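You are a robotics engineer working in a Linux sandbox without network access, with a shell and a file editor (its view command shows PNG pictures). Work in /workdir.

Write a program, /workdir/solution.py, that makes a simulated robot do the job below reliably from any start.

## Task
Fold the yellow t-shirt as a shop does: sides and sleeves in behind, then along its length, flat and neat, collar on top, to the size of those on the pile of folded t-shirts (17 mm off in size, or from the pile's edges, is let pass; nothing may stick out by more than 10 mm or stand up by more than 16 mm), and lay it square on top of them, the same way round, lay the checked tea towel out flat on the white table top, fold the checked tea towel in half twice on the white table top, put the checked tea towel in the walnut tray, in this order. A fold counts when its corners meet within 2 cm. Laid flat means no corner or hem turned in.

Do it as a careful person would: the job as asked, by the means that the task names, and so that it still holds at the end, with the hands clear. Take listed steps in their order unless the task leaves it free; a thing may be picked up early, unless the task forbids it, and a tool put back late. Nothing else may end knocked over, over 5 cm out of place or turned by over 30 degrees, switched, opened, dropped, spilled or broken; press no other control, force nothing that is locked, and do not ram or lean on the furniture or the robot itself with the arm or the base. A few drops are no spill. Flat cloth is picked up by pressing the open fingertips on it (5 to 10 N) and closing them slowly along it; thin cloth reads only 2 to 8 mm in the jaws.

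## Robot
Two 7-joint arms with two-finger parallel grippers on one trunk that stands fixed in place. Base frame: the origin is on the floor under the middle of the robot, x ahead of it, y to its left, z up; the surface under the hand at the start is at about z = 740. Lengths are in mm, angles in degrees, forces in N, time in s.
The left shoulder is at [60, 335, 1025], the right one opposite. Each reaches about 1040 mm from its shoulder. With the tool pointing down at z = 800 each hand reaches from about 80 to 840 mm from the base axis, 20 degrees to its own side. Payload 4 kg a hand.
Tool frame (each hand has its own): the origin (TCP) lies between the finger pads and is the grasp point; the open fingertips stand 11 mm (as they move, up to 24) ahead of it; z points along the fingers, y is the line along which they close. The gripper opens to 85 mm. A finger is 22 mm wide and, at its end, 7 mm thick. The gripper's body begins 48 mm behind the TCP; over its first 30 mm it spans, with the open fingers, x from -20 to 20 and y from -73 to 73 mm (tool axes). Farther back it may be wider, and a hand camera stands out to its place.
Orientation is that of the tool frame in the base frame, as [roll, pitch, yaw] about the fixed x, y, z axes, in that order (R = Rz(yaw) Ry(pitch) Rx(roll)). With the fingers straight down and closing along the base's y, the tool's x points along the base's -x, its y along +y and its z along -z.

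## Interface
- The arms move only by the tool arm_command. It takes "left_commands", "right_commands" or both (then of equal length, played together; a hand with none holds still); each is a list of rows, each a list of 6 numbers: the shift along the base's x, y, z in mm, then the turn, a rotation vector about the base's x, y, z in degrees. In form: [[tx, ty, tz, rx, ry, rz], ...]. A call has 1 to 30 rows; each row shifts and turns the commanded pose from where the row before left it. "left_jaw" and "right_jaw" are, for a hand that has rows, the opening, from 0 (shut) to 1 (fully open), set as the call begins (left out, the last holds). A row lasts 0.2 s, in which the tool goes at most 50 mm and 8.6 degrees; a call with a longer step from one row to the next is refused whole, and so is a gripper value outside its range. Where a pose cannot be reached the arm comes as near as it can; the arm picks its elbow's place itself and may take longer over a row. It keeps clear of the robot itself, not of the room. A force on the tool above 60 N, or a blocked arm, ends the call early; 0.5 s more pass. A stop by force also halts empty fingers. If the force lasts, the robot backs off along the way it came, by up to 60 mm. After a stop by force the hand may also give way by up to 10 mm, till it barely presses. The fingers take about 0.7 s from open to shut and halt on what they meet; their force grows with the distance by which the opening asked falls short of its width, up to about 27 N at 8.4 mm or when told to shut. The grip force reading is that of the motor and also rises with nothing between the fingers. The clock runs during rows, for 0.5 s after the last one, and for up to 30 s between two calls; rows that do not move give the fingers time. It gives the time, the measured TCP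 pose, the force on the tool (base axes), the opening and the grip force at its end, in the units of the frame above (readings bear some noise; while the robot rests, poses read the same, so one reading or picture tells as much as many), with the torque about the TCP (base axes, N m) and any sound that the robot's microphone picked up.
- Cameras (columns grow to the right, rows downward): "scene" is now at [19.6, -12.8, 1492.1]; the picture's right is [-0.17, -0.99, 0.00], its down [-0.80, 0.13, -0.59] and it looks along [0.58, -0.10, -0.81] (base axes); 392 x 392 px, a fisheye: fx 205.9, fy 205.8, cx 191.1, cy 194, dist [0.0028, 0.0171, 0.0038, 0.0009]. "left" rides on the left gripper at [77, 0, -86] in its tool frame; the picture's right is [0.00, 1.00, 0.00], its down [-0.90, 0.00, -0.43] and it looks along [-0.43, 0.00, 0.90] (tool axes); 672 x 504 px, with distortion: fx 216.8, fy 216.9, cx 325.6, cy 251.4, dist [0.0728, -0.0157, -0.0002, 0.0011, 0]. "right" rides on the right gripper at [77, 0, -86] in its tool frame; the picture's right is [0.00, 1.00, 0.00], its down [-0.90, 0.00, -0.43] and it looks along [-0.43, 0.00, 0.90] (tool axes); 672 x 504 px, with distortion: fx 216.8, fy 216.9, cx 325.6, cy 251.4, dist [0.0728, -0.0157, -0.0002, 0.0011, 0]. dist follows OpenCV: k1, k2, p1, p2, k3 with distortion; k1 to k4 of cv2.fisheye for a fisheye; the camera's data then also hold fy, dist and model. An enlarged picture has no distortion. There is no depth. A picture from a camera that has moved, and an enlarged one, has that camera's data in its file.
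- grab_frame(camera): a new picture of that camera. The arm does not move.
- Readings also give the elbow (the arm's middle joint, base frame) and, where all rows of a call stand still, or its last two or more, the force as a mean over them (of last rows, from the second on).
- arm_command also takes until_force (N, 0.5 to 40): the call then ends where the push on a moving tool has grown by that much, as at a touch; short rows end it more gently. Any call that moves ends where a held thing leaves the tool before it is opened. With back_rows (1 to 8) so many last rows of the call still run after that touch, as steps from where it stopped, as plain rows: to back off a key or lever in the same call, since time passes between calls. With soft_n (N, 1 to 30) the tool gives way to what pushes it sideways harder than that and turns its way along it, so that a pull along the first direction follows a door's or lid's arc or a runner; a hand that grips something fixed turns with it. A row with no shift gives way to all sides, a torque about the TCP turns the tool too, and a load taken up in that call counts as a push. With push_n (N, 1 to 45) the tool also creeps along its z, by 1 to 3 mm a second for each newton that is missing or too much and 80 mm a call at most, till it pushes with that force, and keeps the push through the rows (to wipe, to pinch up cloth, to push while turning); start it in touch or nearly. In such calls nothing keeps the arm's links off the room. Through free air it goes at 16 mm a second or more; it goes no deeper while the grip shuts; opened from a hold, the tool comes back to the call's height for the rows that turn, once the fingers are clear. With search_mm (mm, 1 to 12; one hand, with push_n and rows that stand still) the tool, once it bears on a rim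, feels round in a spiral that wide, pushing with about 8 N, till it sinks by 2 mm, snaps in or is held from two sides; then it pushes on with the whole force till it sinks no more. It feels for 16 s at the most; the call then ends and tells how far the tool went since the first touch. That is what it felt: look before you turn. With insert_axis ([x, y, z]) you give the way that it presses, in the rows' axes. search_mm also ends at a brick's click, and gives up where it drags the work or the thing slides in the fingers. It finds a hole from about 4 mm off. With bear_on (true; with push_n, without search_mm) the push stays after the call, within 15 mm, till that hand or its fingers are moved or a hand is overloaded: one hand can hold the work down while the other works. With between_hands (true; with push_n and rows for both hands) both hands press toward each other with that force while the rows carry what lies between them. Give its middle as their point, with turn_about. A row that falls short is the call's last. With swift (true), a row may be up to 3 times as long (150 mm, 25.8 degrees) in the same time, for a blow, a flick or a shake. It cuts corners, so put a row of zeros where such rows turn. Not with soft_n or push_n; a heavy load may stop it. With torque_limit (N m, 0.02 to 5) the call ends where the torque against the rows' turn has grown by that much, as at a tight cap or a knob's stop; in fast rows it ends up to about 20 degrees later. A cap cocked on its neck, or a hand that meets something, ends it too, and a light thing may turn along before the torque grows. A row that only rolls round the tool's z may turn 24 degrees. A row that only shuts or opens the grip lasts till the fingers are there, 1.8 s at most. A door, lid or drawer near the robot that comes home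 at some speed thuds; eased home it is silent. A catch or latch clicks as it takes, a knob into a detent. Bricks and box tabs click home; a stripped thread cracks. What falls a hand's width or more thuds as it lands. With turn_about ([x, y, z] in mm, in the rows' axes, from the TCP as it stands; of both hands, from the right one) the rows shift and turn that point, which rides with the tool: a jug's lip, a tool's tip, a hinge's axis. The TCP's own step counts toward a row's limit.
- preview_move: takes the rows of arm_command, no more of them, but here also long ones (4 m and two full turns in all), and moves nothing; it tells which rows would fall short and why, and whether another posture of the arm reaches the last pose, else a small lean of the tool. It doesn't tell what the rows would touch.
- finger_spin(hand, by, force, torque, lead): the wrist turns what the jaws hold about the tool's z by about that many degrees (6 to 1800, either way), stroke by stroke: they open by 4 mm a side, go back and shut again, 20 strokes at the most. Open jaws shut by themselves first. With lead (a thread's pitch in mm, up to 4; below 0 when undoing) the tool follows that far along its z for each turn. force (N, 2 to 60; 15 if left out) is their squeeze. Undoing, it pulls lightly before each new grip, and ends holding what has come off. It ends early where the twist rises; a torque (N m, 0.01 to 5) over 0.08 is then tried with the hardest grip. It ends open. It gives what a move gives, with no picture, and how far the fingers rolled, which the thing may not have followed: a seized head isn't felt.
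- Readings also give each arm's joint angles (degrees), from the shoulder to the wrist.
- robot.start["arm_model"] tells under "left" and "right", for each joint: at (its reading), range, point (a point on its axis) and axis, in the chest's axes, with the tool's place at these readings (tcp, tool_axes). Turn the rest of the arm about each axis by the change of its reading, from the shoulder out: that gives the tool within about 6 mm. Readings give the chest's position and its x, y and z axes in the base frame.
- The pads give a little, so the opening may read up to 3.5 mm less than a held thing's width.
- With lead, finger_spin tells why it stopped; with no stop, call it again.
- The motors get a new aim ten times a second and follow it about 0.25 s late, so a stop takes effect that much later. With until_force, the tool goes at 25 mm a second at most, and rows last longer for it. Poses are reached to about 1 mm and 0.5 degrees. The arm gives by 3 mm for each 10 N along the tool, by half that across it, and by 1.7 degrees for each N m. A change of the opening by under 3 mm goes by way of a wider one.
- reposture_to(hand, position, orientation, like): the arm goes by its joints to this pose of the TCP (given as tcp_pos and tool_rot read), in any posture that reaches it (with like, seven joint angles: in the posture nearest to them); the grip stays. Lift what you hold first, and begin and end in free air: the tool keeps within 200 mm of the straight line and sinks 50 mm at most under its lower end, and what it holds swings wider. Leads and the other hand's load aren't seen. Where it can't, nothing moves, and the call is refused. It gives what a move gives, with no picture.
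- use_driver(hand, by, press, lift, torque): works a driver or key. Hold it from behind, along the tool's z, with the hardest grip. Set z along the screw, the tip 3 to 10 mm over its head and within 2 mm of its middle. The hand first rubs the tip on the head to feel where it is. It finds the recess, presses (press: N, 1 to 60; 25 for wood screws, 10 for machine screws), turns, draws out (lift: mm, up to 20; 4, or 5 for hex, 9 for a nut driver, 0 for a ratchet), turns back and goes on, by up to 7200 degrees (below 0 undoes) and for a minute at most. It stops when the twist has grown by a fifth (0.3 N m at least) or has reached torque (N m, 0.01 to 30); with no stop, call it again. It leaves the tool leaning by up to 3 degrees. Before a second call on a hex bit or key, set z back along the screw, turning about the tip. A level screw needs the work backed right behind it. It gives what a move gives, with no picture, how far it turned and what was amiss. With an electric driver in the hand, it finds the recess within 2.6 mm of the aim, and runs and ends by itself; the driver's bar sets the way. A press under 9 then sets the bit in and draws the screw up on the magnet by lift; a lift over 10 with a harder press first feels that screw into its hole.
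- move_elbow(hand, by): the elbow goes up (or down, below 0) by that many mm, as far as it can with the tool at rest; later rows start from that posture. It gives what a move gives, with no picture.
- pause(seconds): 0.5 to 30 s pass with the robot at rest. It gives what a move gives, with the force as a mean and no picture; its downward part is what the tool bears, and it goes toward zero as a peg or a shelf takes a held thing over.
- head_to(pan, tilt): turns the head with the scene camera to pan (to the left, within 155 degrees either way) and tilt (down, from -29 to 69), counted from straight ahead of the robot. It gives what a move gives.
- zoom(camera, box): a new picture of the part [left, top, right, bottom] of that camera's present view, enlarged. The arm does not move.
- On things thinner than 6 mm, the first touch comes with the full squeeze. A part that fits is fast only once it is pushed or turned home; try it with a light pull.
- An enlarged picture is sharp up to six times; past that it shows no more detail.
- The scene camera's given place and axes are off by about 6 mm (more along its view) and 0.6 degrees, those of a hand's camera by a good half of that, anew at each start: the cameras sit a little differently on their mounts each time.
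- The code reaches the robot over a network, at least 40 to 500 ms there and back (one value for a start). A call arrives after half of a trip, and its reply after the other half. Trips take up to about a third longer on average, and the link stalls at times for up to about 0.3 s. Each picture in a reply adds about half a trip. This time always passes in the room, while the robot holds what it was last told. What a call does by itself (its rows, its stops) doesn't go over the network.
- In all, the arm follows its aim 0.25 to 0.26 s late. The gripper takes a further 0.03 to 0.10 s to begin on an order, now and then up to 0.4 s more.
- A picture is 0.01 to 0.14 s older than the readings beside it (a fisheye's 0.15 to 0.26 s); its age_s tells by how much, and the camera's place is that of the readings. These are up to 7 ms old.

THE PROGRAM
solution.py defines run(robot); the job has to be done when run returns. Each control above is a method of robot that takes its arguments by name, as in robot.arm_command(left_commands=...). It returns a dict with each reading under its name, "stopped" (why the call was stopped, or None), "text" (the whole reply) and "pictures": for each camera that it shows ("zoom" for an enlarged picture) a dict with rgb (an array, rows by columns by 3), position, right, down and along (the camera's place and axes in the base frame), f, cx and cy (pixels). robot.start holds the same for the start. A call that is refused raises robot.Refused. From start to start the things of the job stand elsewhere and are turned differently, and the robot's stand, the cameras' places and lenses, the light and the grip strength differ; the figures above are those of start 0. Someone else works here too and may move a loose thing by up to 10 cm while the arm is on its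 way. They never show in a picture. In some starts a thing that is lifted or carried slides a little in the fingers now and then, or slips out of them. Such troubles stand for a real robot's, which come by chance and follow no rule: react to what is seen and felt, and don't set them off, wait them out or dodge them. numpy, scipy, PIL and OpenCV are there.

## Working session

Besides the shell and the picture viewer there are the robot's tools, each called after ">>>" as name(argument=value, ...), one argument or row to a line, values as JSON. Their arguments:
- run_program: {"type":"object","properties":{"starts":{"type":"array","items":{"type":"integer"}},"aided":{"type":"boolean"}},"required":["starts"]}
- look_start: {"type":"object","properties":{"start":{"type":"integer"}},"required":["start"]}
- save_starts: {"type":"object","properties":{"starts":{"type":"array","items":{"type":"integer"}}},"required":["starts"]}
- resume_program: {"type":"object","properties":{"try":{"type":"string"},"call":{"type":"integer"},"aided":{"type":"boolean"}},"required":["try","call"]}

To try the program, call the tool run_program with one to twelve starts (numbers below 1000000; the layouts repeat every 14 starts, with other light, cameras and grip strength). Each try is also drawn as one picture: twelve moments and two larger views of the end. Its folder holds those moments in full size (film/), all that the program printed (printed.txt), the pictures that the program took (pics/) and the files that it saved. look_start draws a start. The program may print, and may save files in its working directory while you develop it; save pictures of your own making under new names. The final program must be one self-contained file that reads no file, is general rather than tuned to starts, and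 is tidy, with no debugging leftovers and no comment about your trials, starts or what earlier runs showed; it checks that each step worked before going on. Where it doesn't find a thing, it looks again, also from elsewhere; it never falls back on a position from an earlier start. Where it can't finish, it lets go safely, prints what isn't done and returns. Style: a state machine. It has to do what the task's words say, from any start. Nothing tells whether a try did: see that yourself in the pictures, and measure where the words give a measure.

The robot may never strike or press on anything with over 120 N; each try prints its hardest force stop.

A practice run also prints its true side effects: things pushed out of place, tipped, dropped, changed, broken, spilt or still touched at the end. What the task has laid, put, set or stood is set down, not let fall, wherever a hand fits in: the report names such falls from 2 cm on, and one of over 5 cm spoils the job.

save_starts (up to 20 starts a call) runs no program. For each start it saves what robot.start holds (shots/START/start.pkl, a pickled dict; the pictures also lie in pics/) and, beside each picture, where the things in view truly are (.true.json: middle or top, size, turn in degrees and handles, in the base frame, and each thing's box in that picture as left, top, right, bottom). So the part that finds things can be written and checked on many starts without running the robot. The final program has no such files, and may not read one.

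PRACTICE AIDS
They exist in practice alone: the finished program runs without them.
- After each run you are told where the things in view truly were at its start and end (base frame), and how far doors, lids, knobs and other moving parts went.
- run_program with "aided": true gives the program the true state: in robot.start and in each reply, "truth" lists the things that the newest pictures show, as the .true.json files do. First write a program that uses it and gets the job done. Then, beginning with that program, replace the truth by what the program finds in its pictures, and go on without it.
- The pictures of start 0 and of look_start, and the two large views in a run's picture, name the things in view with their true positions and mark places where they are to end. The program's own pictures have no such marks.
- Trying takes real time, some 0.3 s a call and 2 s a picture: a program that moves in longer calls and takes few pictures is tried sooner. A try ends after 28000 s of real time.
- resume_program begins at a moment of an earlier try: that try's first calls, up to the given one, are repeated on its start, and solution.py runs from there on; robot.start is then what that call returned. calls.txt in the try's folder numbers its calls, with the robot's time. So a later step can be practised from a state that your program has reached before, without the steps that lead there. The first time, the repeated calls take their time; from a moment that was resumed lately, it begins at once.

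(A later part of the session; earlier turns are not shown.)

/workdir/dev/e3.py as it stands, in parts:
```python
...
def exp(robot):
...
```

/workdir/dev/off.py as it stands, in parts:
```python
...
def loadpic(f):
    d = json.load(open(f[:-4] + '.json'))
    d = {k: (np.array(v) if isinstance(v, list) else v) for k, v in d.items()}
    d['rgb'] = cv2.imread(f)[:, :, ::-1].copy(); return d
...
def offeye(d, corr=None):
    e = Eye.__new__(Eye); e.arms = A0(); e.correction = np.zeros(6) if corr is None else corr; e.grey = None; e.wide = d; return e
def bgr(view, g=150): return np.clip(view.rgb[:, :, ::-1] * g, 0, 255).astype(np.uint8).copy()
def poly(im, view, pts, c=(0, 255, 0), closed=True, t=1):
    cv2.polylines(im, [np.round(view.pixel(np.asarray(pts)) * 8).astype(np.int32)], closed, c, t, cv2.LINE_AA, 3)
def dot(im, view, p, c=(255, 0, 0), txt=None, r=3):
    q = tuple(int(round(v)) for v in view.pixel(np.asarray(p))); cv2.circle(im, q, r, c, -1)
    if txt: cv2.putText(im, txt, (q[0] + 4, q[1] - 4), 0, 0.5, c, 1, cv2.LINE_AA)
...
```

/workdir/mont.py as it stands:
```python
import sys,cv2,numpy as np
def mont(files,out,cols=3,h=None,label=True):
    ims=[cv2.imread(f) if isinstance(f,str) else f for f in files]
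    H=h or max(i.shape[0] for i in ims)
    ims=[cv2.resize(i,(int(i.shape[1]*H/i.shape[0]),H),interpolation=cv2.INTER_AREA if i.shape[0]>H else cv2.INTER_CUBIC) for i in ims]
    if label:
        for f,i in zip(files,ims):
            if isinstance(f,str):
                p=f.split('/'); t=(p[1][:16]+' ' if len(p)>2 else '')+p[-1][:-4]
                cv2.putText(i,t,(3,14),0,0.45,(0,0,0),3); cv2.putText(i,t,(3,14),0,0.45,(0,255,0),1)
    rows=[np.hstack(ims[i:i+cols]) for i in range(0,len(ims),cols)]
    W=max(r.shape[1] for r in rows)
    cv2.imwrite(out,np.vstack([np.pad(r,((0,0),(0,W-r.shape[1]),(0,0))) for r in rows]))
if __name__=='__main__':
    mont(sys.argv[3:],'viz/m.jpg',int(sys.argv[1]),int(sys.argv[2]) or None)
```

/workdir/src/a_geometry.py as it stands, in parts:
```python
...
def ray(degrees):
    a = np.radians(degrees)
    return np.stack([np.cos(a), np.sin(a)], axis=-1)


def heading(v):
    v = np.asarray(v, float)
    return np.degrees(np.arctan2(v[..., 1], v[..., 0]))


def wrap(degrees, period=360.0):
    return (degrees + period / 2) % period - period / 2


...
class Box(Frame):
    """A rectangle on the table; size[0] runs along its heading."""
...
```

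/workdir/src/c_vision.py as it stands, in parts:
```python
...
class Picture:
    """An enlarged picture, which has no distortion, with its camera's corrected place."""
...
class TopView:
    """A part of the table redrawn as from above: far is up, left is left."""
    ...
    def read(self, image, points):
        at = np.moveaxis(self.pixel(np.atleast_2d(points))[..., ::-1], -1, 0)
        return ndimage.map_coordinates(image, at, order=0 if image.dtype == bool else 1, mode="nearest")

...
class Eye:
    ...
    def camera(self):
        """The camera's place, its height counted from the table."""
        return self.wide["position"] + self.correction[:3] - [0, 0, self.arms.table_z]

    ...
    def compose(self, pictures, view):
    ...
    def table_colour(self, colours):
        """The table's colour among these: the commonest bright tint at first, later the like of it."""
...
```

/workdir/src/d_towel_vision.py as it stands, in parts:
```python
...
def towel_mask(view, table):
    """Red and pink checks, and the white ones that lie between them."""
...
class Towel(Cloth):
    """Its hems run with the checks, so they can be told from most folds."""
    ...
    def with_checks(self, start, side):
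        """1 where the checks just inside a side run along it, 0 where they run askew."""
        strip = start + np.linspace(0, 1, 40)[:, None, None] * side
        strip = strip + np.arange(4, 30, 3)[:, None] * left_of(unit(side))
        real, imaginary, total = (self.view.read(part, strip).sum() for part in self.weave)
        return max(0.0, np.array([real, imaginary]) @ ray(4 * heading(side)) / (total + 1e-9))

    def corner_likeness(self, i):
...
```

```bash
cd /workdir && cat src/f_handling.py dev/harness.py dev/common.py
```

```text
# ---------------------------------------------------------------- handling cloth and tray

class Bench:
    """The table, what stands on it, and the handling that shirt and towel share."""

    ZONE_HALF_WIDTH = 255.0

    def __init__(self, arms):
        self.arms = arms
        self.eye = Eye(arms)
        self.table = self.tray = self.pile = self.zone = None
        self.pile_height = 40.0
        self.cloth_borders = {}

    # -- looking

    def calibrate(self):
        sightings = []
        for x in (430, 650):
            spots = {hand: np.array([x, 190 * SIDE[hand]]) for hand in HANDS}
            self.arms.move({hand: pose(spot, 120, heading(spot - self.eye.camera()[:2]))
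                            for hand, spot in spots.items()}, jaws=dict.fromkeys(HANDS, 0), rest=3)
            sightings += [self.eye.fingertip(hand) for hand in HANDS]
        sightings = [sighting for sighting in sightings if sighting]
        if len(sightings) < 3:
            raise Setback("the head camera does not make out the fingertips")
        self.eye.calibrate(sightings)

    def close_view(self, border, margin=45.0, tile=330.0):
        return self.eye.top_view(border.min(axis=0) - margin, border.max(axis=0) + margin, tile=tile)

    def survey(self):
        """Find the table and all that is on it."""
        self.arms.withdraw()
        view = self.eye.top_view((290, -900), (1100, 900), mm=2, tile=650)
        self.table = self.table or find_table(view)
        masks = {"shirt": shirt_mask(view, self.table), "towel": towel_mask(view, self.table)}
        self.cloth_borders = {name: view.outline(mask, 12) for name, mask in masks.items()
                              if view.area(mask) > 4e3}
        self.tray = find_tray(view, self.table)
        return view

    def look(self, name):
        """(top view, mask) of the shirt or the towel, close up."""
        self.arms.withdraw()
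        mask_of = shirt_mask if name == "shirt" else towel_mask
        view = self.eye.top_view(*self.zone.corners(70)[[2, 0]], mm=2, tile=800)
        mask = mask_of(view, self.table)
        if view.area(mask) < 4e3 or mask[:, :8].any() or mask[:, -8:].any():
            view = self.eye.top_view(*self.table.corners(70)[[2, 0]], mm=2, tile=700)
            mask = mask_of(view, self.table)
        if view.area(mask) >= 4e3:
            view = self.close_view(view.outline(mask), 25)
            mask = mask_of(view, self.table)
        if view.area(mask) < 4e3:
            raise Setback(f"the {name} is not in view")
        self.cloth_borders[name] = view.outline(mask, 12)
        return view, mask

    def choose_zone(self):
        """The strip of table to work on: before the robot, clear of the pile, with room beside it."""
        pile, table = self.pile.corners(12)[:, 1], self.table
        ys = np.arange(-300.0, 301.0, 5.0)
        on_pile = np.minimum(ys - pile.min(), pile.max() - ys) + self.ZONE_HALF_WIDTH
        cramped = abs(ys - table.origin[1]) + 460 - table.size[1] / 2
        y = ys[np.argmin(abs(ys) + 20 * np.maximum(0, on_pile) + 3 * np.maximum(0, cramped))]
        self.zone = Box((table.origin[0], y), 0, (table.size[0], 2 * self.ZONE_HALF_WIDTH))

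    def spot(self, depth, aside=0.0):
        """A point of the working strip, counted from the middle of its near edge."""
        return self.zone.world([depth - self.zone.size[0] / 2, aside])

    # -- the tray

    def tray_room(self, places):
        """Free room round the tray at each of these [x, y, heading]."""
        obstacles = np.vstack([resample(self.pile.corners(12), 20), *self.cloth_borders.values()])
        half = self.tray.size / 2 + 4
        along = ray(places[:, 2])
        offsets = obstacles - places[:, None, :2]
        apart = np.maximum(abs((offsets * along[:, None]).sum(axis=-1)) - half[0],
                           abs((offsets * left_of(along)[:, None]).sum(axis=-1)) - half[1])
        to_edges = self.table.size / 2 - abs(places[:, :2] - self.table.origin) - self.tray_extent(places)
        return np.minimum(apart.min(axis=1), to_edges.min(axis=1))

    def tray_extent(self, places):
        along = abs(ray(places[:, 2]))
        return along * (self.tray.size[0] / 2 + 4) + along[:, ::-1] * (self.tray.size[1] / 2 + 4)

    def tray_places(self, step=20):
        """Places on the table for the tray, as [x, y, heading]."""
        low, high = self.table.corners(-110)[[2, 0]]
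        axes = (np.arange(low[0], high[0], step), np.arange(low[1], high[1], step),
                self.tray.angle + np.arange(-90, 91, 15))
        return np.stack(np.meshgrid(*axes), axis=-1).reshape(-1, 3)

    def tray_route(self, goal):
        """The shortest free way to slide the tray to a place, straight or with one bend."""
        start = np.r_[self.tray.origin, self.tray.angle]
        needed = min(12, *(self.tray_room(np.array([start, goal])) - 3))
        bends = self.tray_places(50)
        bends = np.vstack([(start + goal) / 2, bends[self.tray_room(bends) > needed]])
        lengths = norm(bends - start) + norm(bends - goal)
        for bend in bends[np.argsort(lengths)[:400]]:
            route = np.vstack([np.linspace(start, bend, 13), np.linspace(bend, goal, 13)[1:]])
            if self.tray_room(route).min() > needed:
                return route[::4]
        return None

    def tray_grips(self, route):
        """(cost, plan) for each way that one hand can hold a rim all along the route."""
        found = []
        for hand, rim, flip, tilt in itertools.product(HANDS, range(4), (90, -90), (0, 15, 30, 42)):
            spots = route[:, :2] + (self.tray.size[rim % 2] / 2) * ray(route[:, 2] + 90 * rim)
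            yaws = route[:, 2] + 90 * rim + flip
            rolls = yaws - heading(spots - SHOULDER[hand][:2])
            unwind = wrap(rolls.mean()) - rolls.mean()
            track = np.array([pose(spot, TRAY_FLOOR + 5, yaw + unwind, tilt * ray(yaw))
                              for spot, yaw in zip(spots, yaws)])
            roll = abs(rolls + unwind).max()
            if roll < 150 and all(self.arms.posture(hand, p, p[4:])[2] for p in track):
                found.append((tilt + 0.1 * roll + 8 * (rim % 2 == 0), {hand: track}))
        return sorted(found, key=lambda grip: grip[0])

    def slide_tray(self, goals):
        """Take the tray by its rim and slide it to the first of the goals that can be reached."""
        arms = self.arms
        for goal in goals:
            route = self.tray_route(goal)
            for _, plan in self.tray_grips(route)[:3] if route is not None else []:
                (hand, track), = plan.items()
                if not arms.can_follow([{hand: raised(track[0], 110)}] + as_path(plan)):
                    continue
                arms.move({hand: raised(track[0], 110)}, {hand: raised(track[0], 35)}, jaws={hand: 40})
                arms.move({hand: track[0], "step": 12})
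                arms.move(jaws={hand: 0}, rest=1)
                arms.check_hold([hand])
                arms.move(*as_path({hand: raised(track, 2)}, step=35), {hand: track[-1]})
                arms.move(jaws={hand: 36}, rest=1)
                arms.move({hand: raised(track[-1], 90)})
                return
        raise Setback("no way to move the tray")

    # -- cloth

    def shift_heap(self, start, goal):
        """Take a heap of cloth by its middle and slide it aside."""
        arms = self.arms
        plan = arms.choose([[pose(start, 6, 0), pose(start, 20, 0), pose(goal, 20, 0), pose(goal, 12, 0)]], 90)
        (hand, track), = plan.items()
        arms.move({hand: raised(track[0], 140)}, {hand: raised(track[0], 30)}, {hand: track[0], "step": 15},
                  jaws={hand: 75})
        arms.move(jaws={hand: 0}, rest=1)
        arms.check_hold([hand])
        arms.move(*as_path(plan, 1))
        arms.let_go([hand], 70)

    def draw(self, start, goal, lift=25.0, opening=40.0):
        """Pinch a point of a cloth and draw it along the table."""
        yaw = heading(goal - start)
        track = [pose(start, 2, yaw), pose(start + 0.25 * (goal - start), lift, yaw),
                 pose(start + 0.8 * (goal - start), lift, yaw), pose(goal, 5, yaw)]
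        plan = self.arms.choose([track], 90)
        self.arms.pinch(as_path(plan)[0], opening, hover=140)
        self.arms.move(*as_path(plan, 1))
        self.arms.let_go(plan, away=dict.fromkeys(plan, 15 * unit(goal - start)))

    def trail_out(self, point, yaw, length):
        """Hang a cloth from one point and lay it out long across the working strip."""
        arms = self.arms
        plan = arms.choose([[pose(point, 2, yaw)]], 40)
        (hand, track), = plan.items()
        arms.pinch({hand: track[0]}, 42, hover=140)
        yaw = np.clip(track[0][3], -60, 60)

        def at(aside, height, **extra):
            return {hand: pose(self.spot(200, 35 + SIDE[hand] * aside), height, yaw), **extra}

        arms.move({hand: raised(track[0], 200)}, at(0, length + 60), at(-260, length + 25), rest=4)
        arms.move(at(-170, length - 50, step=35), at(190, 55), at(260, 5, step=30))
        arms.let_go([hand], away={hand: np.array([0, 20 * SIDE[hand]])})

    def lift_and_lay(self, grips, hang, away, opening=40.0, longest=520.0):
        """Hang a cloth from two (point, yaw) grips, stretch it and lay it down trailing.

        hang(span) is how far it hangs. The held edge ends at the near or, with away, the far side.
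        """
        arms = self.arms
        grips = sorted(grips, key=lambda grip: -grip[0][1])
        plan = self.choose_lift(grips, away)
        arms.pinch(as_path(plan)[0], opening, hover=130)
        yaws = {hand: plan[hand][1][3] for hand in HANDS}
        span = norm(plan["left"][1][:2] - plan["right"][1][:2])

        def pair(depth, height, width, **extra):
            return {**{hand: pose(self.spot(depth, SIDE[hand] * width / 2), height, yaws[hand])
                       for hand in HANDS}, **extra}

        depth, high = (200 if away else 400), hang(span) + 50
        arms.move({hand: raised(arms.at[hand], 150) for hand in HANDS}, pair(depth, high, span))
        arms.check_hold(HANDS)
        arms.move(pair(depth, high, longest, step=6), until_force=2.8)
        span = norm(arms.at["left"][:2] - arms.at["right"][:2]) - 3
        self.hung(span)
        length = hang(span)
        sense = 1 if away else -1
        end = 80 + length if away else 80
        arms.move(pair(end - sense * (length + 110), length + 30, span), rest=3)
        arms.move(pair(end - sense * length, length - 45, span, step=36), pair(end - sense * 90, 50, span),
                  pair(end, 4, span, step=30))
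        arms.check_hold(HANDS)
        arms.let_go(HANDS, away={hand: np.array([18 * sense, 8 * SIDE[hand]]) for hand in HANDS})

    def hung(self, span):
        pass

    def choose_lift(self, grips, away):
        """Plan from the two pinches to where the hands hold the cloth side by side."""
        span = max(150, norm(grips[0][0] - grips[1][0]) - 15)
        found = []
        for ordered in (grips, grips[::-1]):
            turn = wrap(90 - heading(ordered[0][0] - ordered[1][0]))
            tracks = [[pose(point, 2, yaw), pose(self.spot(300, SIDE[hand] * span / 2), 200, yaw + turn)]
                      for hand, (point, yaw) in zip(HANDS, ordered)]
            if abs(turn) < 125:
                found += [(cost + 0.4 * abs(turn), plan) for cost, plan in self.arms.plans(tracks, 40, [HANDS])]
        return self.arms.first_workable(found)

    def fold(self, points, crease, lands, *, opening=36.0, short=0.0, tilt=(30.0, 50.0), arch=0.7):
        """Pinch at the points and turn them over the crease, a frame headed the way they go."""
        arms = self.arms
        onward, tracks = crease.axes[0], []
        for point in points:
            radius, aside = crease.local(point) * [-1, 1]
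            turn = np.radians([0, 35, 70, 105, 140, 165, 180])
            part = turn / np.pi
            along = -radius * np.cos(turn) - short * part
            along[1:3] += 0.12 * radius
            height = 2 + arch * radius * np.sin(turn) + (lands - 2) * np.sqrt(part)
            lean = tilt[0] - (tilt[0] + tilt[1]) * np.minimum(1, 1.5 * part)
            tracks.append([pose(crease.world([a, aside]), h, crease.angle, t * onward)
                           for a, h, t in zip(along, height, lean)])
        plan = arms.choose(tracks, 30)
        arms.pinch(as_path(plan)[0], opening)
        arms.move(*as_path(plan, 1, step=36))
        arms.check_hold(plan)
        self.held()
        arms.let_go(plan, away=dict.fromkeys(plan, 35 * onward))

    def held(self):
        pass


# ---- development harness
import time, pickle, json, traceback
SH, TW = 'yellow t-shirt', 'checked tea towel'
LOG = open('log.txt', 'a')
def log(*a):
    print(*a, file=LOG, flush=True)
def rnd(v, n=0):
    v = np.round(np.asarray(v, float), n)
    return (v.astype(int) if n == 0 else v).tolist()
class Spy:
    def __init__(s, robot):
        s._r = robot; s.start = robot.start; s.Refused = robot.Refused; s.truth = {}; s.n = 0; s.t0 = time.time()
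        s._t(robot.start)
    def _t(s, r):
        for t in r.get('truth') or []: s.truth[t['name']] = t
    def show(s, name):
        t = s.truth.get(name)
        if t: log('   T', name[:6], {k: rnd(t[k], 2 if k == 'lies_open' else 0) for k in ('own_corners', 'neck', 'lies_open', 'top_z', 'corners', 'centre', 'yaw') if k in t})
    def __getattr__(s, name):
        f = getattr(s._r, name)
        def g(**k):
            t = time.time()
            try: r = f(**k)
            except s.Refused as e:
                log('REFUSED', name, e); raise
            s.n += 1; s._t(r)
            msg = '%d %s real %.1f (%.0f)' % (s.n, name, time.time() - t, time.time() - s.t0)
            if 'left_tcp_pos' in r:
                n = max([len(v) for a, v in k.items() if a.endswith('commands')] + [0])
                msg += ' sim %.1f rows %d %s %s' % (r['time_s'], n, {a: (round(v, 2) if isinstance(v, float) else v) for a, v in k.items() if not isinstance(v, list)} or '', r['stopped'] or '')
                for h in HANDS:
                    if h + '_commands' in k or k.get('hand') == h:
                        msg += '\n      %s %s F%s w%.1f g%.0f q%s' % (h[0], rnd(r[h + '_tcp_pos'], 1), rnd(r.get(h + '_mean force', r[h + '_contact_force']), 1), r[h + '_gripper_width'], r[h + '_finger_force'], rnd(r[h + '_joint angles']))
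                for l in r['text'].split('\n'):
                    if not l.startswith(('left_', 'right_', 'time_s', 'chest', 'head', 'left joints', 'right joints', 'stopped')): msg += '\n     !! ' + l
            elif name == 'preview_move': msg += ' ' + r['text']
            for c, p in r['pictures'].items():
                cv2.imwrite('c%03d_%s.png' % (s.n, k.get('camera', c)), p['rgb'][:, :, ::-1])
                json.dump({a: (np.asarray(v).tolist()) for a, v in p.items() if a != 'rgb'}, open('c%03d_%s.json' % (s.n, k.get('camera', c)), 'w'))
            log(msg)
            return r
        return g
SHIRT_XY = [(770,341),(789,308),(799,521),(796,297),(786,136),(809,328),(794,323),(778,440),(787,250),(785,367),(787,184),(773,509),(780,293),(793,504)]
def start_number():
    import os, re
    return int(re.search(r'start(\d+)', os.getcwd()).group(1))
class DevBench(Bench):
    name = SH; k = 0
    def hung(self, span):
        log('SPAN', round(span)); A = self.arms
        m = (A.measured('left')[0] + A.measured('right')[0]) / 2
        self.keep(self.eye.picture(np.array([m + [0, -260, 30], m + [0, 260, 30], m + [0, 0, -470]])).data['rgb'][:, :, ::-1], 'hang')
    def held(self):
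        p = np.array([self.arms.measured(h)[0] for h in HANDS if self.arms.holds(h)])
        self.keep(self.eye.picture(np.vstack([p + [120, 120, 0], p - [120, 120, 0]])).data['rgb'][:, :, ::-1], 'held')
    def keep(self, im, tag):
        self.k += 1; cv2.imwrite('v%02d_%s_%d.jpg' % (self.k, tag, self.arms.robot.n), im); self.arms.robot.show(self.name)
    def look(self, name):
        self.name = SH if name == 'shirt' else TW
        v, m = super().look(name)
        im = np.clip(v.rgb[:, :, ::-1] * 160, 0, 255).astype(np.uint8).copy()
        if name == 'towel':
            t = Towel(v, m)
            cv2.polylines(im, [v.pixel(t.corners).astype(np.int32)], True, (0, 255, 0), 1)
            for c, q in zip(t.corners, t.corner_like):
                if q > 0.15: cv2.putText(im, '%.1f' % q, tuple(int(x) for x in v.pixel(c + 22 * t.inward(c)) - [12, -4]), 0, 0.55, (255, 0, 0), 2)
        H = max(im.shape[:2] + (480,)); im = np.pad(im, ((0, H - im.shape[0]), (0, H - im.shape[1]), (0, 0)))
        self.keep(im, name)
        pickle.dump(dict(high=v.high, mm=v.mm, camera=v.camera, rgb=v.rgb.astype(np.float16), table=(self.table.origin, self.table.size), truth=self.arms.robot.truth.get(self.name)), open('v%02d_%s.pkl' % (self.k, name), 'wb'))
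        return v, m
    def top(self, xy, z=260, hand=None):
        hand = hand or ('left' if xy[1] > 0 else 'right')
        self.arms.move({hand: pose(np.array(xy) + [-30, 0], z, 0, (25, 0))}, jaws={hand: 85}, rest=1)
        self.keep(self.arms.call('zoom', camera=hand, box=[190, 130, 460, 330])['pictures']['zoom']['rgb'][:, :, ::-1], 'top')

def run(robot):
    robot = Spy(robot)
    try: exp(robot)
    except Exception: log(traceback.format_exc()); print(traceback.format_exc().split('\n')[-2][-100:])

def setup(robot):
    A = Arms(robot)
    for h in HANDS: A.reset_posture(h)
    B = DevBench(A); B.calibrate(); v = B.survey(); B.pile = find_pile(v, B.table, 42); B.pile_height = 42
    B.pile = find_pile(B.close_view(B.pile.corners(), 60, 420), B.table, 42); B.tray = find_tray(B.close_view(B.tray.corners(), 60, 480), B.table)
    B.choose_zone()
    log('CORR', rnd(B.eye.correction, 3)); log('ZONE', rnd(B.zone.origin), 'table', rnd(B.table.origin), rnd(B.table.size), 'pile', rnd(B.pile.origin), rnd(B.pile.angle, 1), rnd(B.pile.size), 'tray', rnd(B.tray.origin), rnd(B.tray.angle, 1), rnd(B.tray.size))
    for n in ('folded blue t-shirt', 'linen tray'): robot.show(n)
    def inzone(P): return B.ZONE_HALF_WIDTH + B.tray_extent(P)[:, 1] - abs(P[:, 1] - B.zone.origin[1])
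    now = np.r_[B.tray.origin, B.tray.angle]
    if inzone(now[None])[0] > 15:
        P = B.tray_places(); P = P[inzone(P) < 30]; P = P[B.tray_room(P) > 15]
        cost = norm(P - now) + 8 * np.maximum(0, inzone(P)) + 4 * np.maximum(0, 45 - B.tray_room(P))
        B.slide_tray(P[np.argsort(cost)[:200:10]]); B.survey(); robot.show('linen tray')
    return A, B
def tried(f, *a, **k):
    try: f(*a, **k); return True
    except Setback as e:
        log('SETBACK', e); B = f.__self__; A = B.arms
        held = [h for h in HANDS if A.holds(h) and A.at[h][2] > 30]
        if held:
            A.move({h: pose([max(420, A.at[h][0] - A.at[h][2]), A.at[h][1]], 8, A.at[h][3]) for h in HANDS if A.jaws[h] == 0})
        A.let_go([h for h in HANDS if A.jaws[h] == 0] or ['left'], 40); return False
```

```bash
cd /workdir && cat dev/e3.py dev/off.py dev/t2.py build.sh
```

```text
def towel_step(B, t):
    L = norm(t.sides); q = t.corner_like; q2 = np.roll(q, -1)
    whole = np.exp(-(np.min(abs(L[:, None] - TOWEL_SIZE), axis=1) / 18) ** 2)
    score = np.where((L > 185) & (np.maximum(q, q2) > 0.45), t.hem_like * (q + q2 + 0.2 + 0.5 * whole), 0)
    log('TOWEL area', rnd(t.area / TOWEL_SIZE.prod(), 2), 'L', rnd(L), 'q', rnd(q, 2), 'hem', rnd(t.hem_like, 2), 'score', rnd(score, 2))
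    hang = lambda span: 415 if span < 260 else 330 if span < 340 else 215
    if score.max() > 0.45:
        i = score.argmax(); d = unit(t.sides[i]); n = left_of(d)
        ins = [22 if x > 0.45 else 45 for x in (q[i], q2[i])]
        grips = [(t.corners[i] + ins[0] * d + 15 * n, heading(n)), (t.corners[i] + t.sides[i] - ins[1] * d + 15 * n, heading(n))]
        log('ACT edge', i); return tried(B.lift_and_lay, grips, hang, n[0] < 0)
    tips = [i for i in range(len(L)) if t.turns[i] > 35]
    def grip(i):
        c = t.border[norm(t.border - t.corners[i]).argmin()]; n = t.inward(c); return (c + 20 * n, heading(n))
    i, j = max(itertools.combinations(tips, 2), key=lambda p: norm(t.corners[p[0]] - t.corners[p[1]]) + 120 * (q[p[0]] + q[p[1]]))
    if norm(t.corners[i] - t.corners[j]) > 320:
        log('ACT pair', i, j); return tried(B.lift_and_lay, [grip(i), grip(j)], hang, False)
    i = max(tips, key=lambda i: q[i] + norm(t.corners[i] - t.centre) / 300 + t.turns[i] / 400)
    log('ACT one', i); return tried(B.trail_out, *grip(i), 460)

def exp(robot):
    s = start_number(); A, B = setup(robot)
    if s >= 14:
        for k in range(7):
            t = Towel(*B.look('towel'))
            if t.area > 0.95 * TOWEL_SIZE.prod() and (t.corner_like > 0.5).sum() == 4: break
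            towel_step(B, t)
        B.top(t.centre)
        rng = np.random.default_rng(s)
        while time.time() - robot.t0 < 1300:
            t = Towel(*B.look('towel')); good = [i for i in range(len(t.corners)) if t.corner_like[i] > 0.5]
            log('Q', rnd(t.corner_like, 2))
            if len(good) < 3: towel_step(B, t); continue
            good = sorted(rng.permutation(good)[:2]); spec = []; tracks = []
            opening = int(rng.choice([28, 44])); press = int(rng.choice([5, 9])); rel = rng.choice(['plain', 'iron'])
            for i in good:
                a, b = unit(t.sides[i]), -unit(t.sides[i - 1])
                if rng.random() < 0.5: a, b = b, a
                kind = rng.choice(['across', 'edge', 'edge', 'edgein']); tilt = rng.choice([0, 32]); ins = rng.choice([11, 18])
                p = t.corners[i] + ins * a + (ins if kind != 'edgein' else opening / 2 + 8) * b; n = unit(a + b) if kind == 'across' else a
                tracks.append([pose(p, 2, heading(n), tilt * n), pose(p + 25 * unit(a + b), 70, heading(n), tilt * n), pose(p, 3, heading(n), tilt * n)]); spec.append((str(kind), int(tilt), int(ins), rnd(t.corners[i]), n))
            try:
                plan = A.choose(tracks, 0.1); sp = {h: min(spec, key=lambda x: norm(np.array(x[3]) - plan[h][0][:2])) for h in plan}
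                try: A.pinch(as_path(plan)[0], opening, press=press)
                except Setback as e: log('SETBACK', e)
                w0 = {h: A.width(h) for h in plan}
                try: A.move(*as_path(plan, 1, 2), rest=2)
                except Setback as e: log('SETBACK', e)
                for h in plan: log('STUDY', sp[h][:3], 'lean', rnd(norm(plan[h][0][4:])), 'open', opening, 'press', press, rel, 'w', w0[h], A.width(h), 'view', B.k + 1, 'at', sp[h][3])
                A.move(*as_path(plan, 2, step=25))
                if rel == 'iron':
                    A.move({h: A.at[h] for h in plan}, rest=2, push_n=3); A.move(jaws=dict.fromkeys(plan, opening), rest=1, push_n=3)
                    A.move({h: raised(A.at[h], 80) for h in plan})
                else: A.let_go(plan, away={h: -18 * sp[h][4] for h in plan})
            except Setback as e: log('SETBACK', e); A.let_go(HANDS)
        B.look('towel'); return
    y0 = B.zone.origin[1]; tb = B.cloth_borders['towel']; c = (tb.min(0) + tb.max(0)) / 2 - [12, 0]
    if tb[:, 1].min() < y0 + 200: tried(B.shift_heap, c, np.array([490, c[1] + y0 + 235 - tb[:, 1].min()]))
    def grips(sh, a):
        out = []
        for sign in (1, -1):
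            p = sh.extreme(ray(sign * a)); n = sh.inward(p); out.append((p + 22 * n, heading(n) if s % 2 else 0))
        return out
    sh = Cloth(*B.look('shirt')); g = grips(sh, 120)
    if g[1][0][1] > y0 - 20:
        tried(B.draw, g[1][0], np.array([700, y0 - 100])); sh = Cloth(*B.look('shirt'))
    tried(B.lift_and_lay, grips(sh, 120), lambda span: 380, False, 44)
    sh = Cloth(*B.look('shirt'), 8); tried(B.lift_and_lay, grips(sh, 65), lambda span: 350, True, 36)
    sh = Cloth(*B.look('shirt'), 8); tried(B.lift_and_lay, grips(sh, 135), lambda span: 395, False, 32)
    sh = Cloth(*B.look('shirt'), 6); B.top(sh.centre)
    a, b = sh.extreme(ray(135)), sh.extreme(ray(-135)); F = Frame((a + b) / 2, heading(a - b) - 90)
    tilt = (30, 50) if s not in (5, 6) else (0, 35)
    for sign in (1, -1):
        sh = Cloth(*B.look('shirt'), 6); loc = F.local(sh.border); L = loc[:, 0].max()
        hem = F.world(F.local(sh.extreme(F.axes.T @ [-1, sign])) + [26, -13 * sign])
        tip = sh.extreme(F.axes.T @ [0.3, sign]); tip = tip + 22 * sh.inward(tip)
        tried(B.fold, [hem, tip], Frame(F.world([0, 90 * sign]), F.angle - 90 * sign), 10, tilt=tilt)
    sh = Cloth(*B.look('shirt'), 8); B.top(sh.centre); A.withdraw()
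    loc = F.local(sh.border); L = loc[:, 0].max(); log('LENGTH', L)
    tried(B.fold, [F.world([L - 35, 72]), F.world([L - 35, -72])], Frame(F.world([L - 222, 0]), F.angle + 180), 14, opening=44, tilt=tilt)
    sh = Cloth(*B.look('shirt'), 12); B.top(sh.centre, 180); A.withdraw()
import sys, glob, json, pickle, re, os
sys.path.insert(0, '/workdir')
exec(compile(''.join(open(f).read() for f in sorted(glob.glob('/workdir/src/*.py'))), 'SRC', 'exec'))
from mont import mont
def loadpic(f):
    d = json.load(open(f[:-4] + '.json'))
    d = {k: (np.array(v) if isinstance(v, list) else v) for k, v in d.items()}
    d['rgb'] = cv2.imread(f)[:, :, ::-1].copy(); return d
class A0: table_z = 740.0
def offeye(d, corr=None):
    e = Eye.__new__(Eye); e.arms = A0(); e.correction = np.zeros(6) if corr is None else corr; e.grey = None; e.wide = d; return e
def bgr(view, g=150): return np.clip(view.rgb[:, :, ::-1] * g, 0, 255).astype(np.uint8).copy()
def poly(im, view, pts, c=(0, 255, 0), closed=True, t=1):
    cv2.polylines(im, [np.round(view.pixel(np.asarray(pts)) * 8).astype(np.int32)], closed, c, t, cv2.LINE_AA, 3)
def dot(im, view, p, c=(255, 0, 0), txt=None, r=3):
    q = tuple(int(round(v)) for v in view.pixel(np.asarray(p))); cv2.circle(im, q, r, c, -1)
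    if txt: cv2.putText(im, txt, (q[0] + 4, q[1] - 4), 0, 0.5, c, 1, cv2.LINE_AA)
def label(im, t, row=0):
    cv2.putText(im, t, (3, 14 + 16 * row), 0, 0.5, (0, 0, 0), 3); cv2.putText(im, t, (3, 14 + 16 * row), 0, 0.5, (0, 255, 0), 1); return im
np.set_printoptions(precision=1, suppress=True, linewidth=200)
exec(open('/workdir/dev/off.py').read())
C=pickle.load(open('dev/corr4.pkl','rb')); ims=[]
for s,n,lo,hi in ((21,(26,27),(420,-20),(700,500)),(11,(26,27),(420,60),(700,580)),(11,(42,),(370,-130),(650,390)),(29,(26,27),(400,-120),(680,400)),(31,(26,27),(400,-120),(680,400)),(7,(26,27),(400,0),(680,520))):
    e=offeye(loadpic(f'runs/004_start{s}/c004_scene.png'),C[s])
    e.table_colour(loadpic(f'runs/004_start{s}/c007_scene.png')['rgb'][110:280].reshape(-1,3))
    v=e.compose([Picture(loadpic(f'runs/004_start{s}/c{k:03d}_scene.png'),e.correction) for k in n],TopView(lo,hi,0.8,0,e.camera()))
    m=towel_mask(v,Box((699,0),0,(690,1400)))
    im=bgr(v); poly(im,v,v.outline(m)); ims.append(im)
mont(ims,'viz/m.jpg',2)
#!/bin/bash
cd /workdir
if [ "$1" = final ]; then cat src/*.py > solution.py; else cat src/*.py dev/harness.py "$@" > solution.py; fi
python3 -c "import solution" && wc -l solution.py; date
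```

```bash
cd /workdir && cat > dev/t3.py <<'EOF'
exec(open('/workdir/dev/off.py').read())
C=pickle.load(open('dev/corr4.pkl','rb')); ims=[]
for s,n,lo,hi in ((21,(26,27),(420,-20),(700,500)),(11,(26,27),(420,60),(700,580)),(11,(42,),(370,-130),(650,390)),(29,(26,27),(400,-120),(680,400)),(31,(26,27),(400,-120),(680,400)),(7,(26,27),(400,0),(680,520))):
    e=offeye(loadpic(f'runs/004_start{s}/c004_scene.png'),C[s])
    e.table_colour(loadpic(f'runs/004_start{s}/c007_scene.png')['rgb'][110:280].reshape(-1,3))
    v=e.compose([Picture(loadpic(f'runs/004_start{s}/c{k:03d}_scene.png'),e.correction) for k in n],TopView(lo,hi,0.8,0,e.camera()))
    m=towel_mask(v,Box((699,0),0,(690,1400)))
    t=Towel(v,m)
    im=bgr(v); poly(im,v,t.corners)
    for c,sd,h,q in zip(t.corners,t.sides,t.hem_like,t.corner_like):
        dot(im,v,c,(255,0,0),'%.2f'%q); dot(im,v,c+sd/2,(0,0,0),'%.2f'%h,1)
    ims.append(im)
mont(ims,'viz/m.jpg',2)
EOF
python3 dev/t3.py
```

```text
(no output)
```

View /workdir/viz/m.jpg

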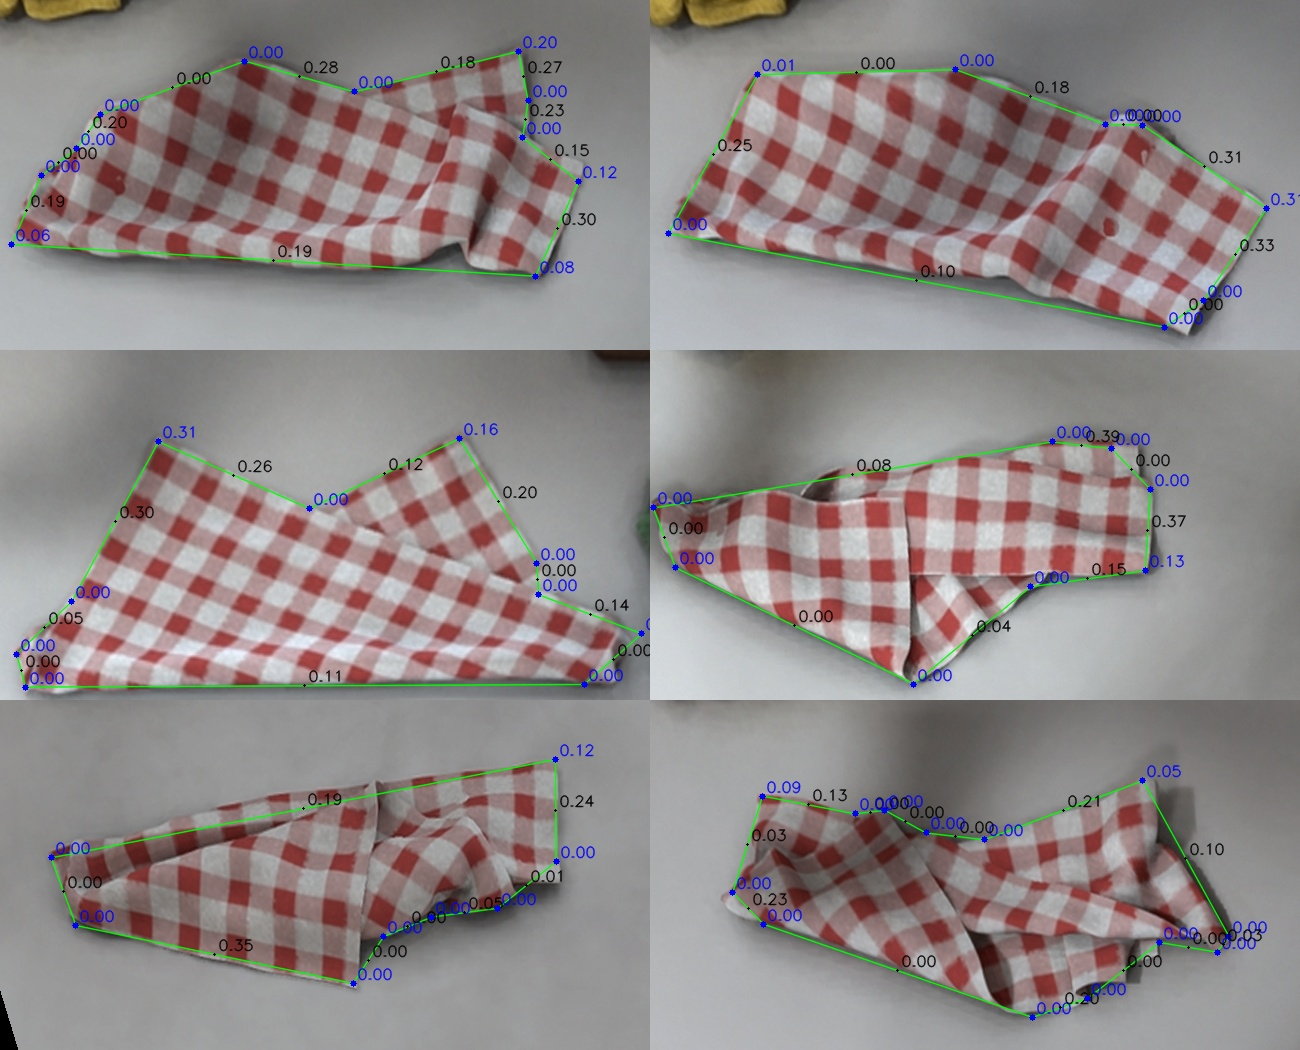

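```bash
cd /workdir && python3 - <<'EOF'
p='src/d_towel_vision.py'; s=open(p).read()
s=s.replace("""        return max(0.0, np.array([real, imaginary]) @ ray(4 * heading(side)) / (total + 1e-9))
""","""        askew = wrap(heading([real, imaginary]) / 4 - heading(side), 90)
        return np.exp(-(askew / 11) ** 2) * min(1.0, np.hypot(real, imaginary) / (0.14 * total + 1e-9))
""")
open(p,'w').write(s)
EOF
python3 dev/t3.py
```

```text
(no output)
```

View /workdir/viz/m.jpg

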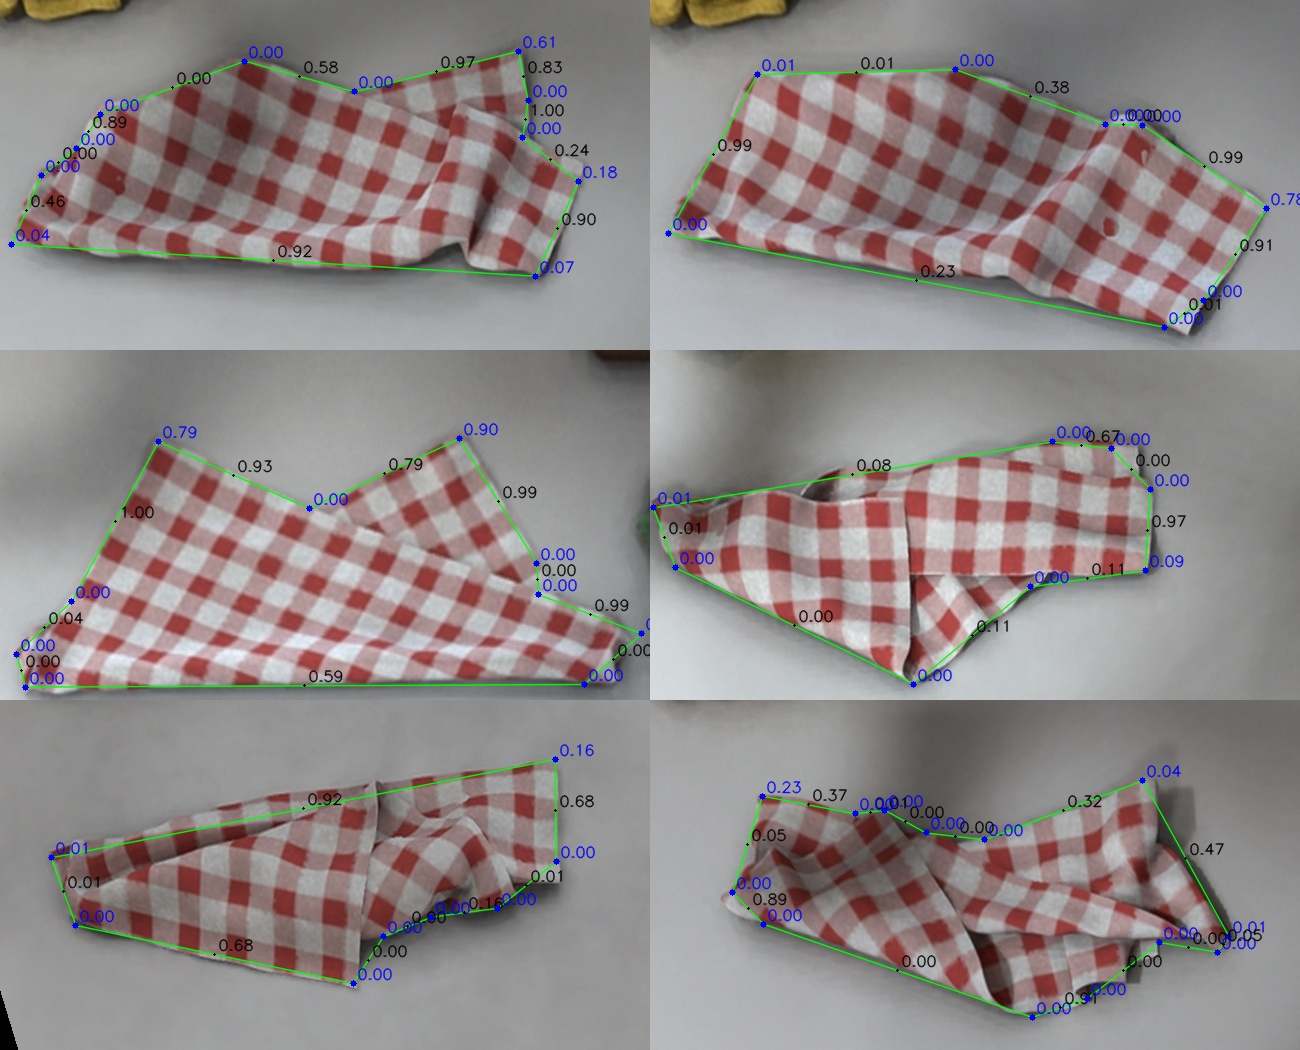

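```bash
cd /workdir && ./build.sh dev/common.py dev/e3.py
```

```text
1182 solution.py
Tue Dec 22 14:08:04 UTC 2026
```

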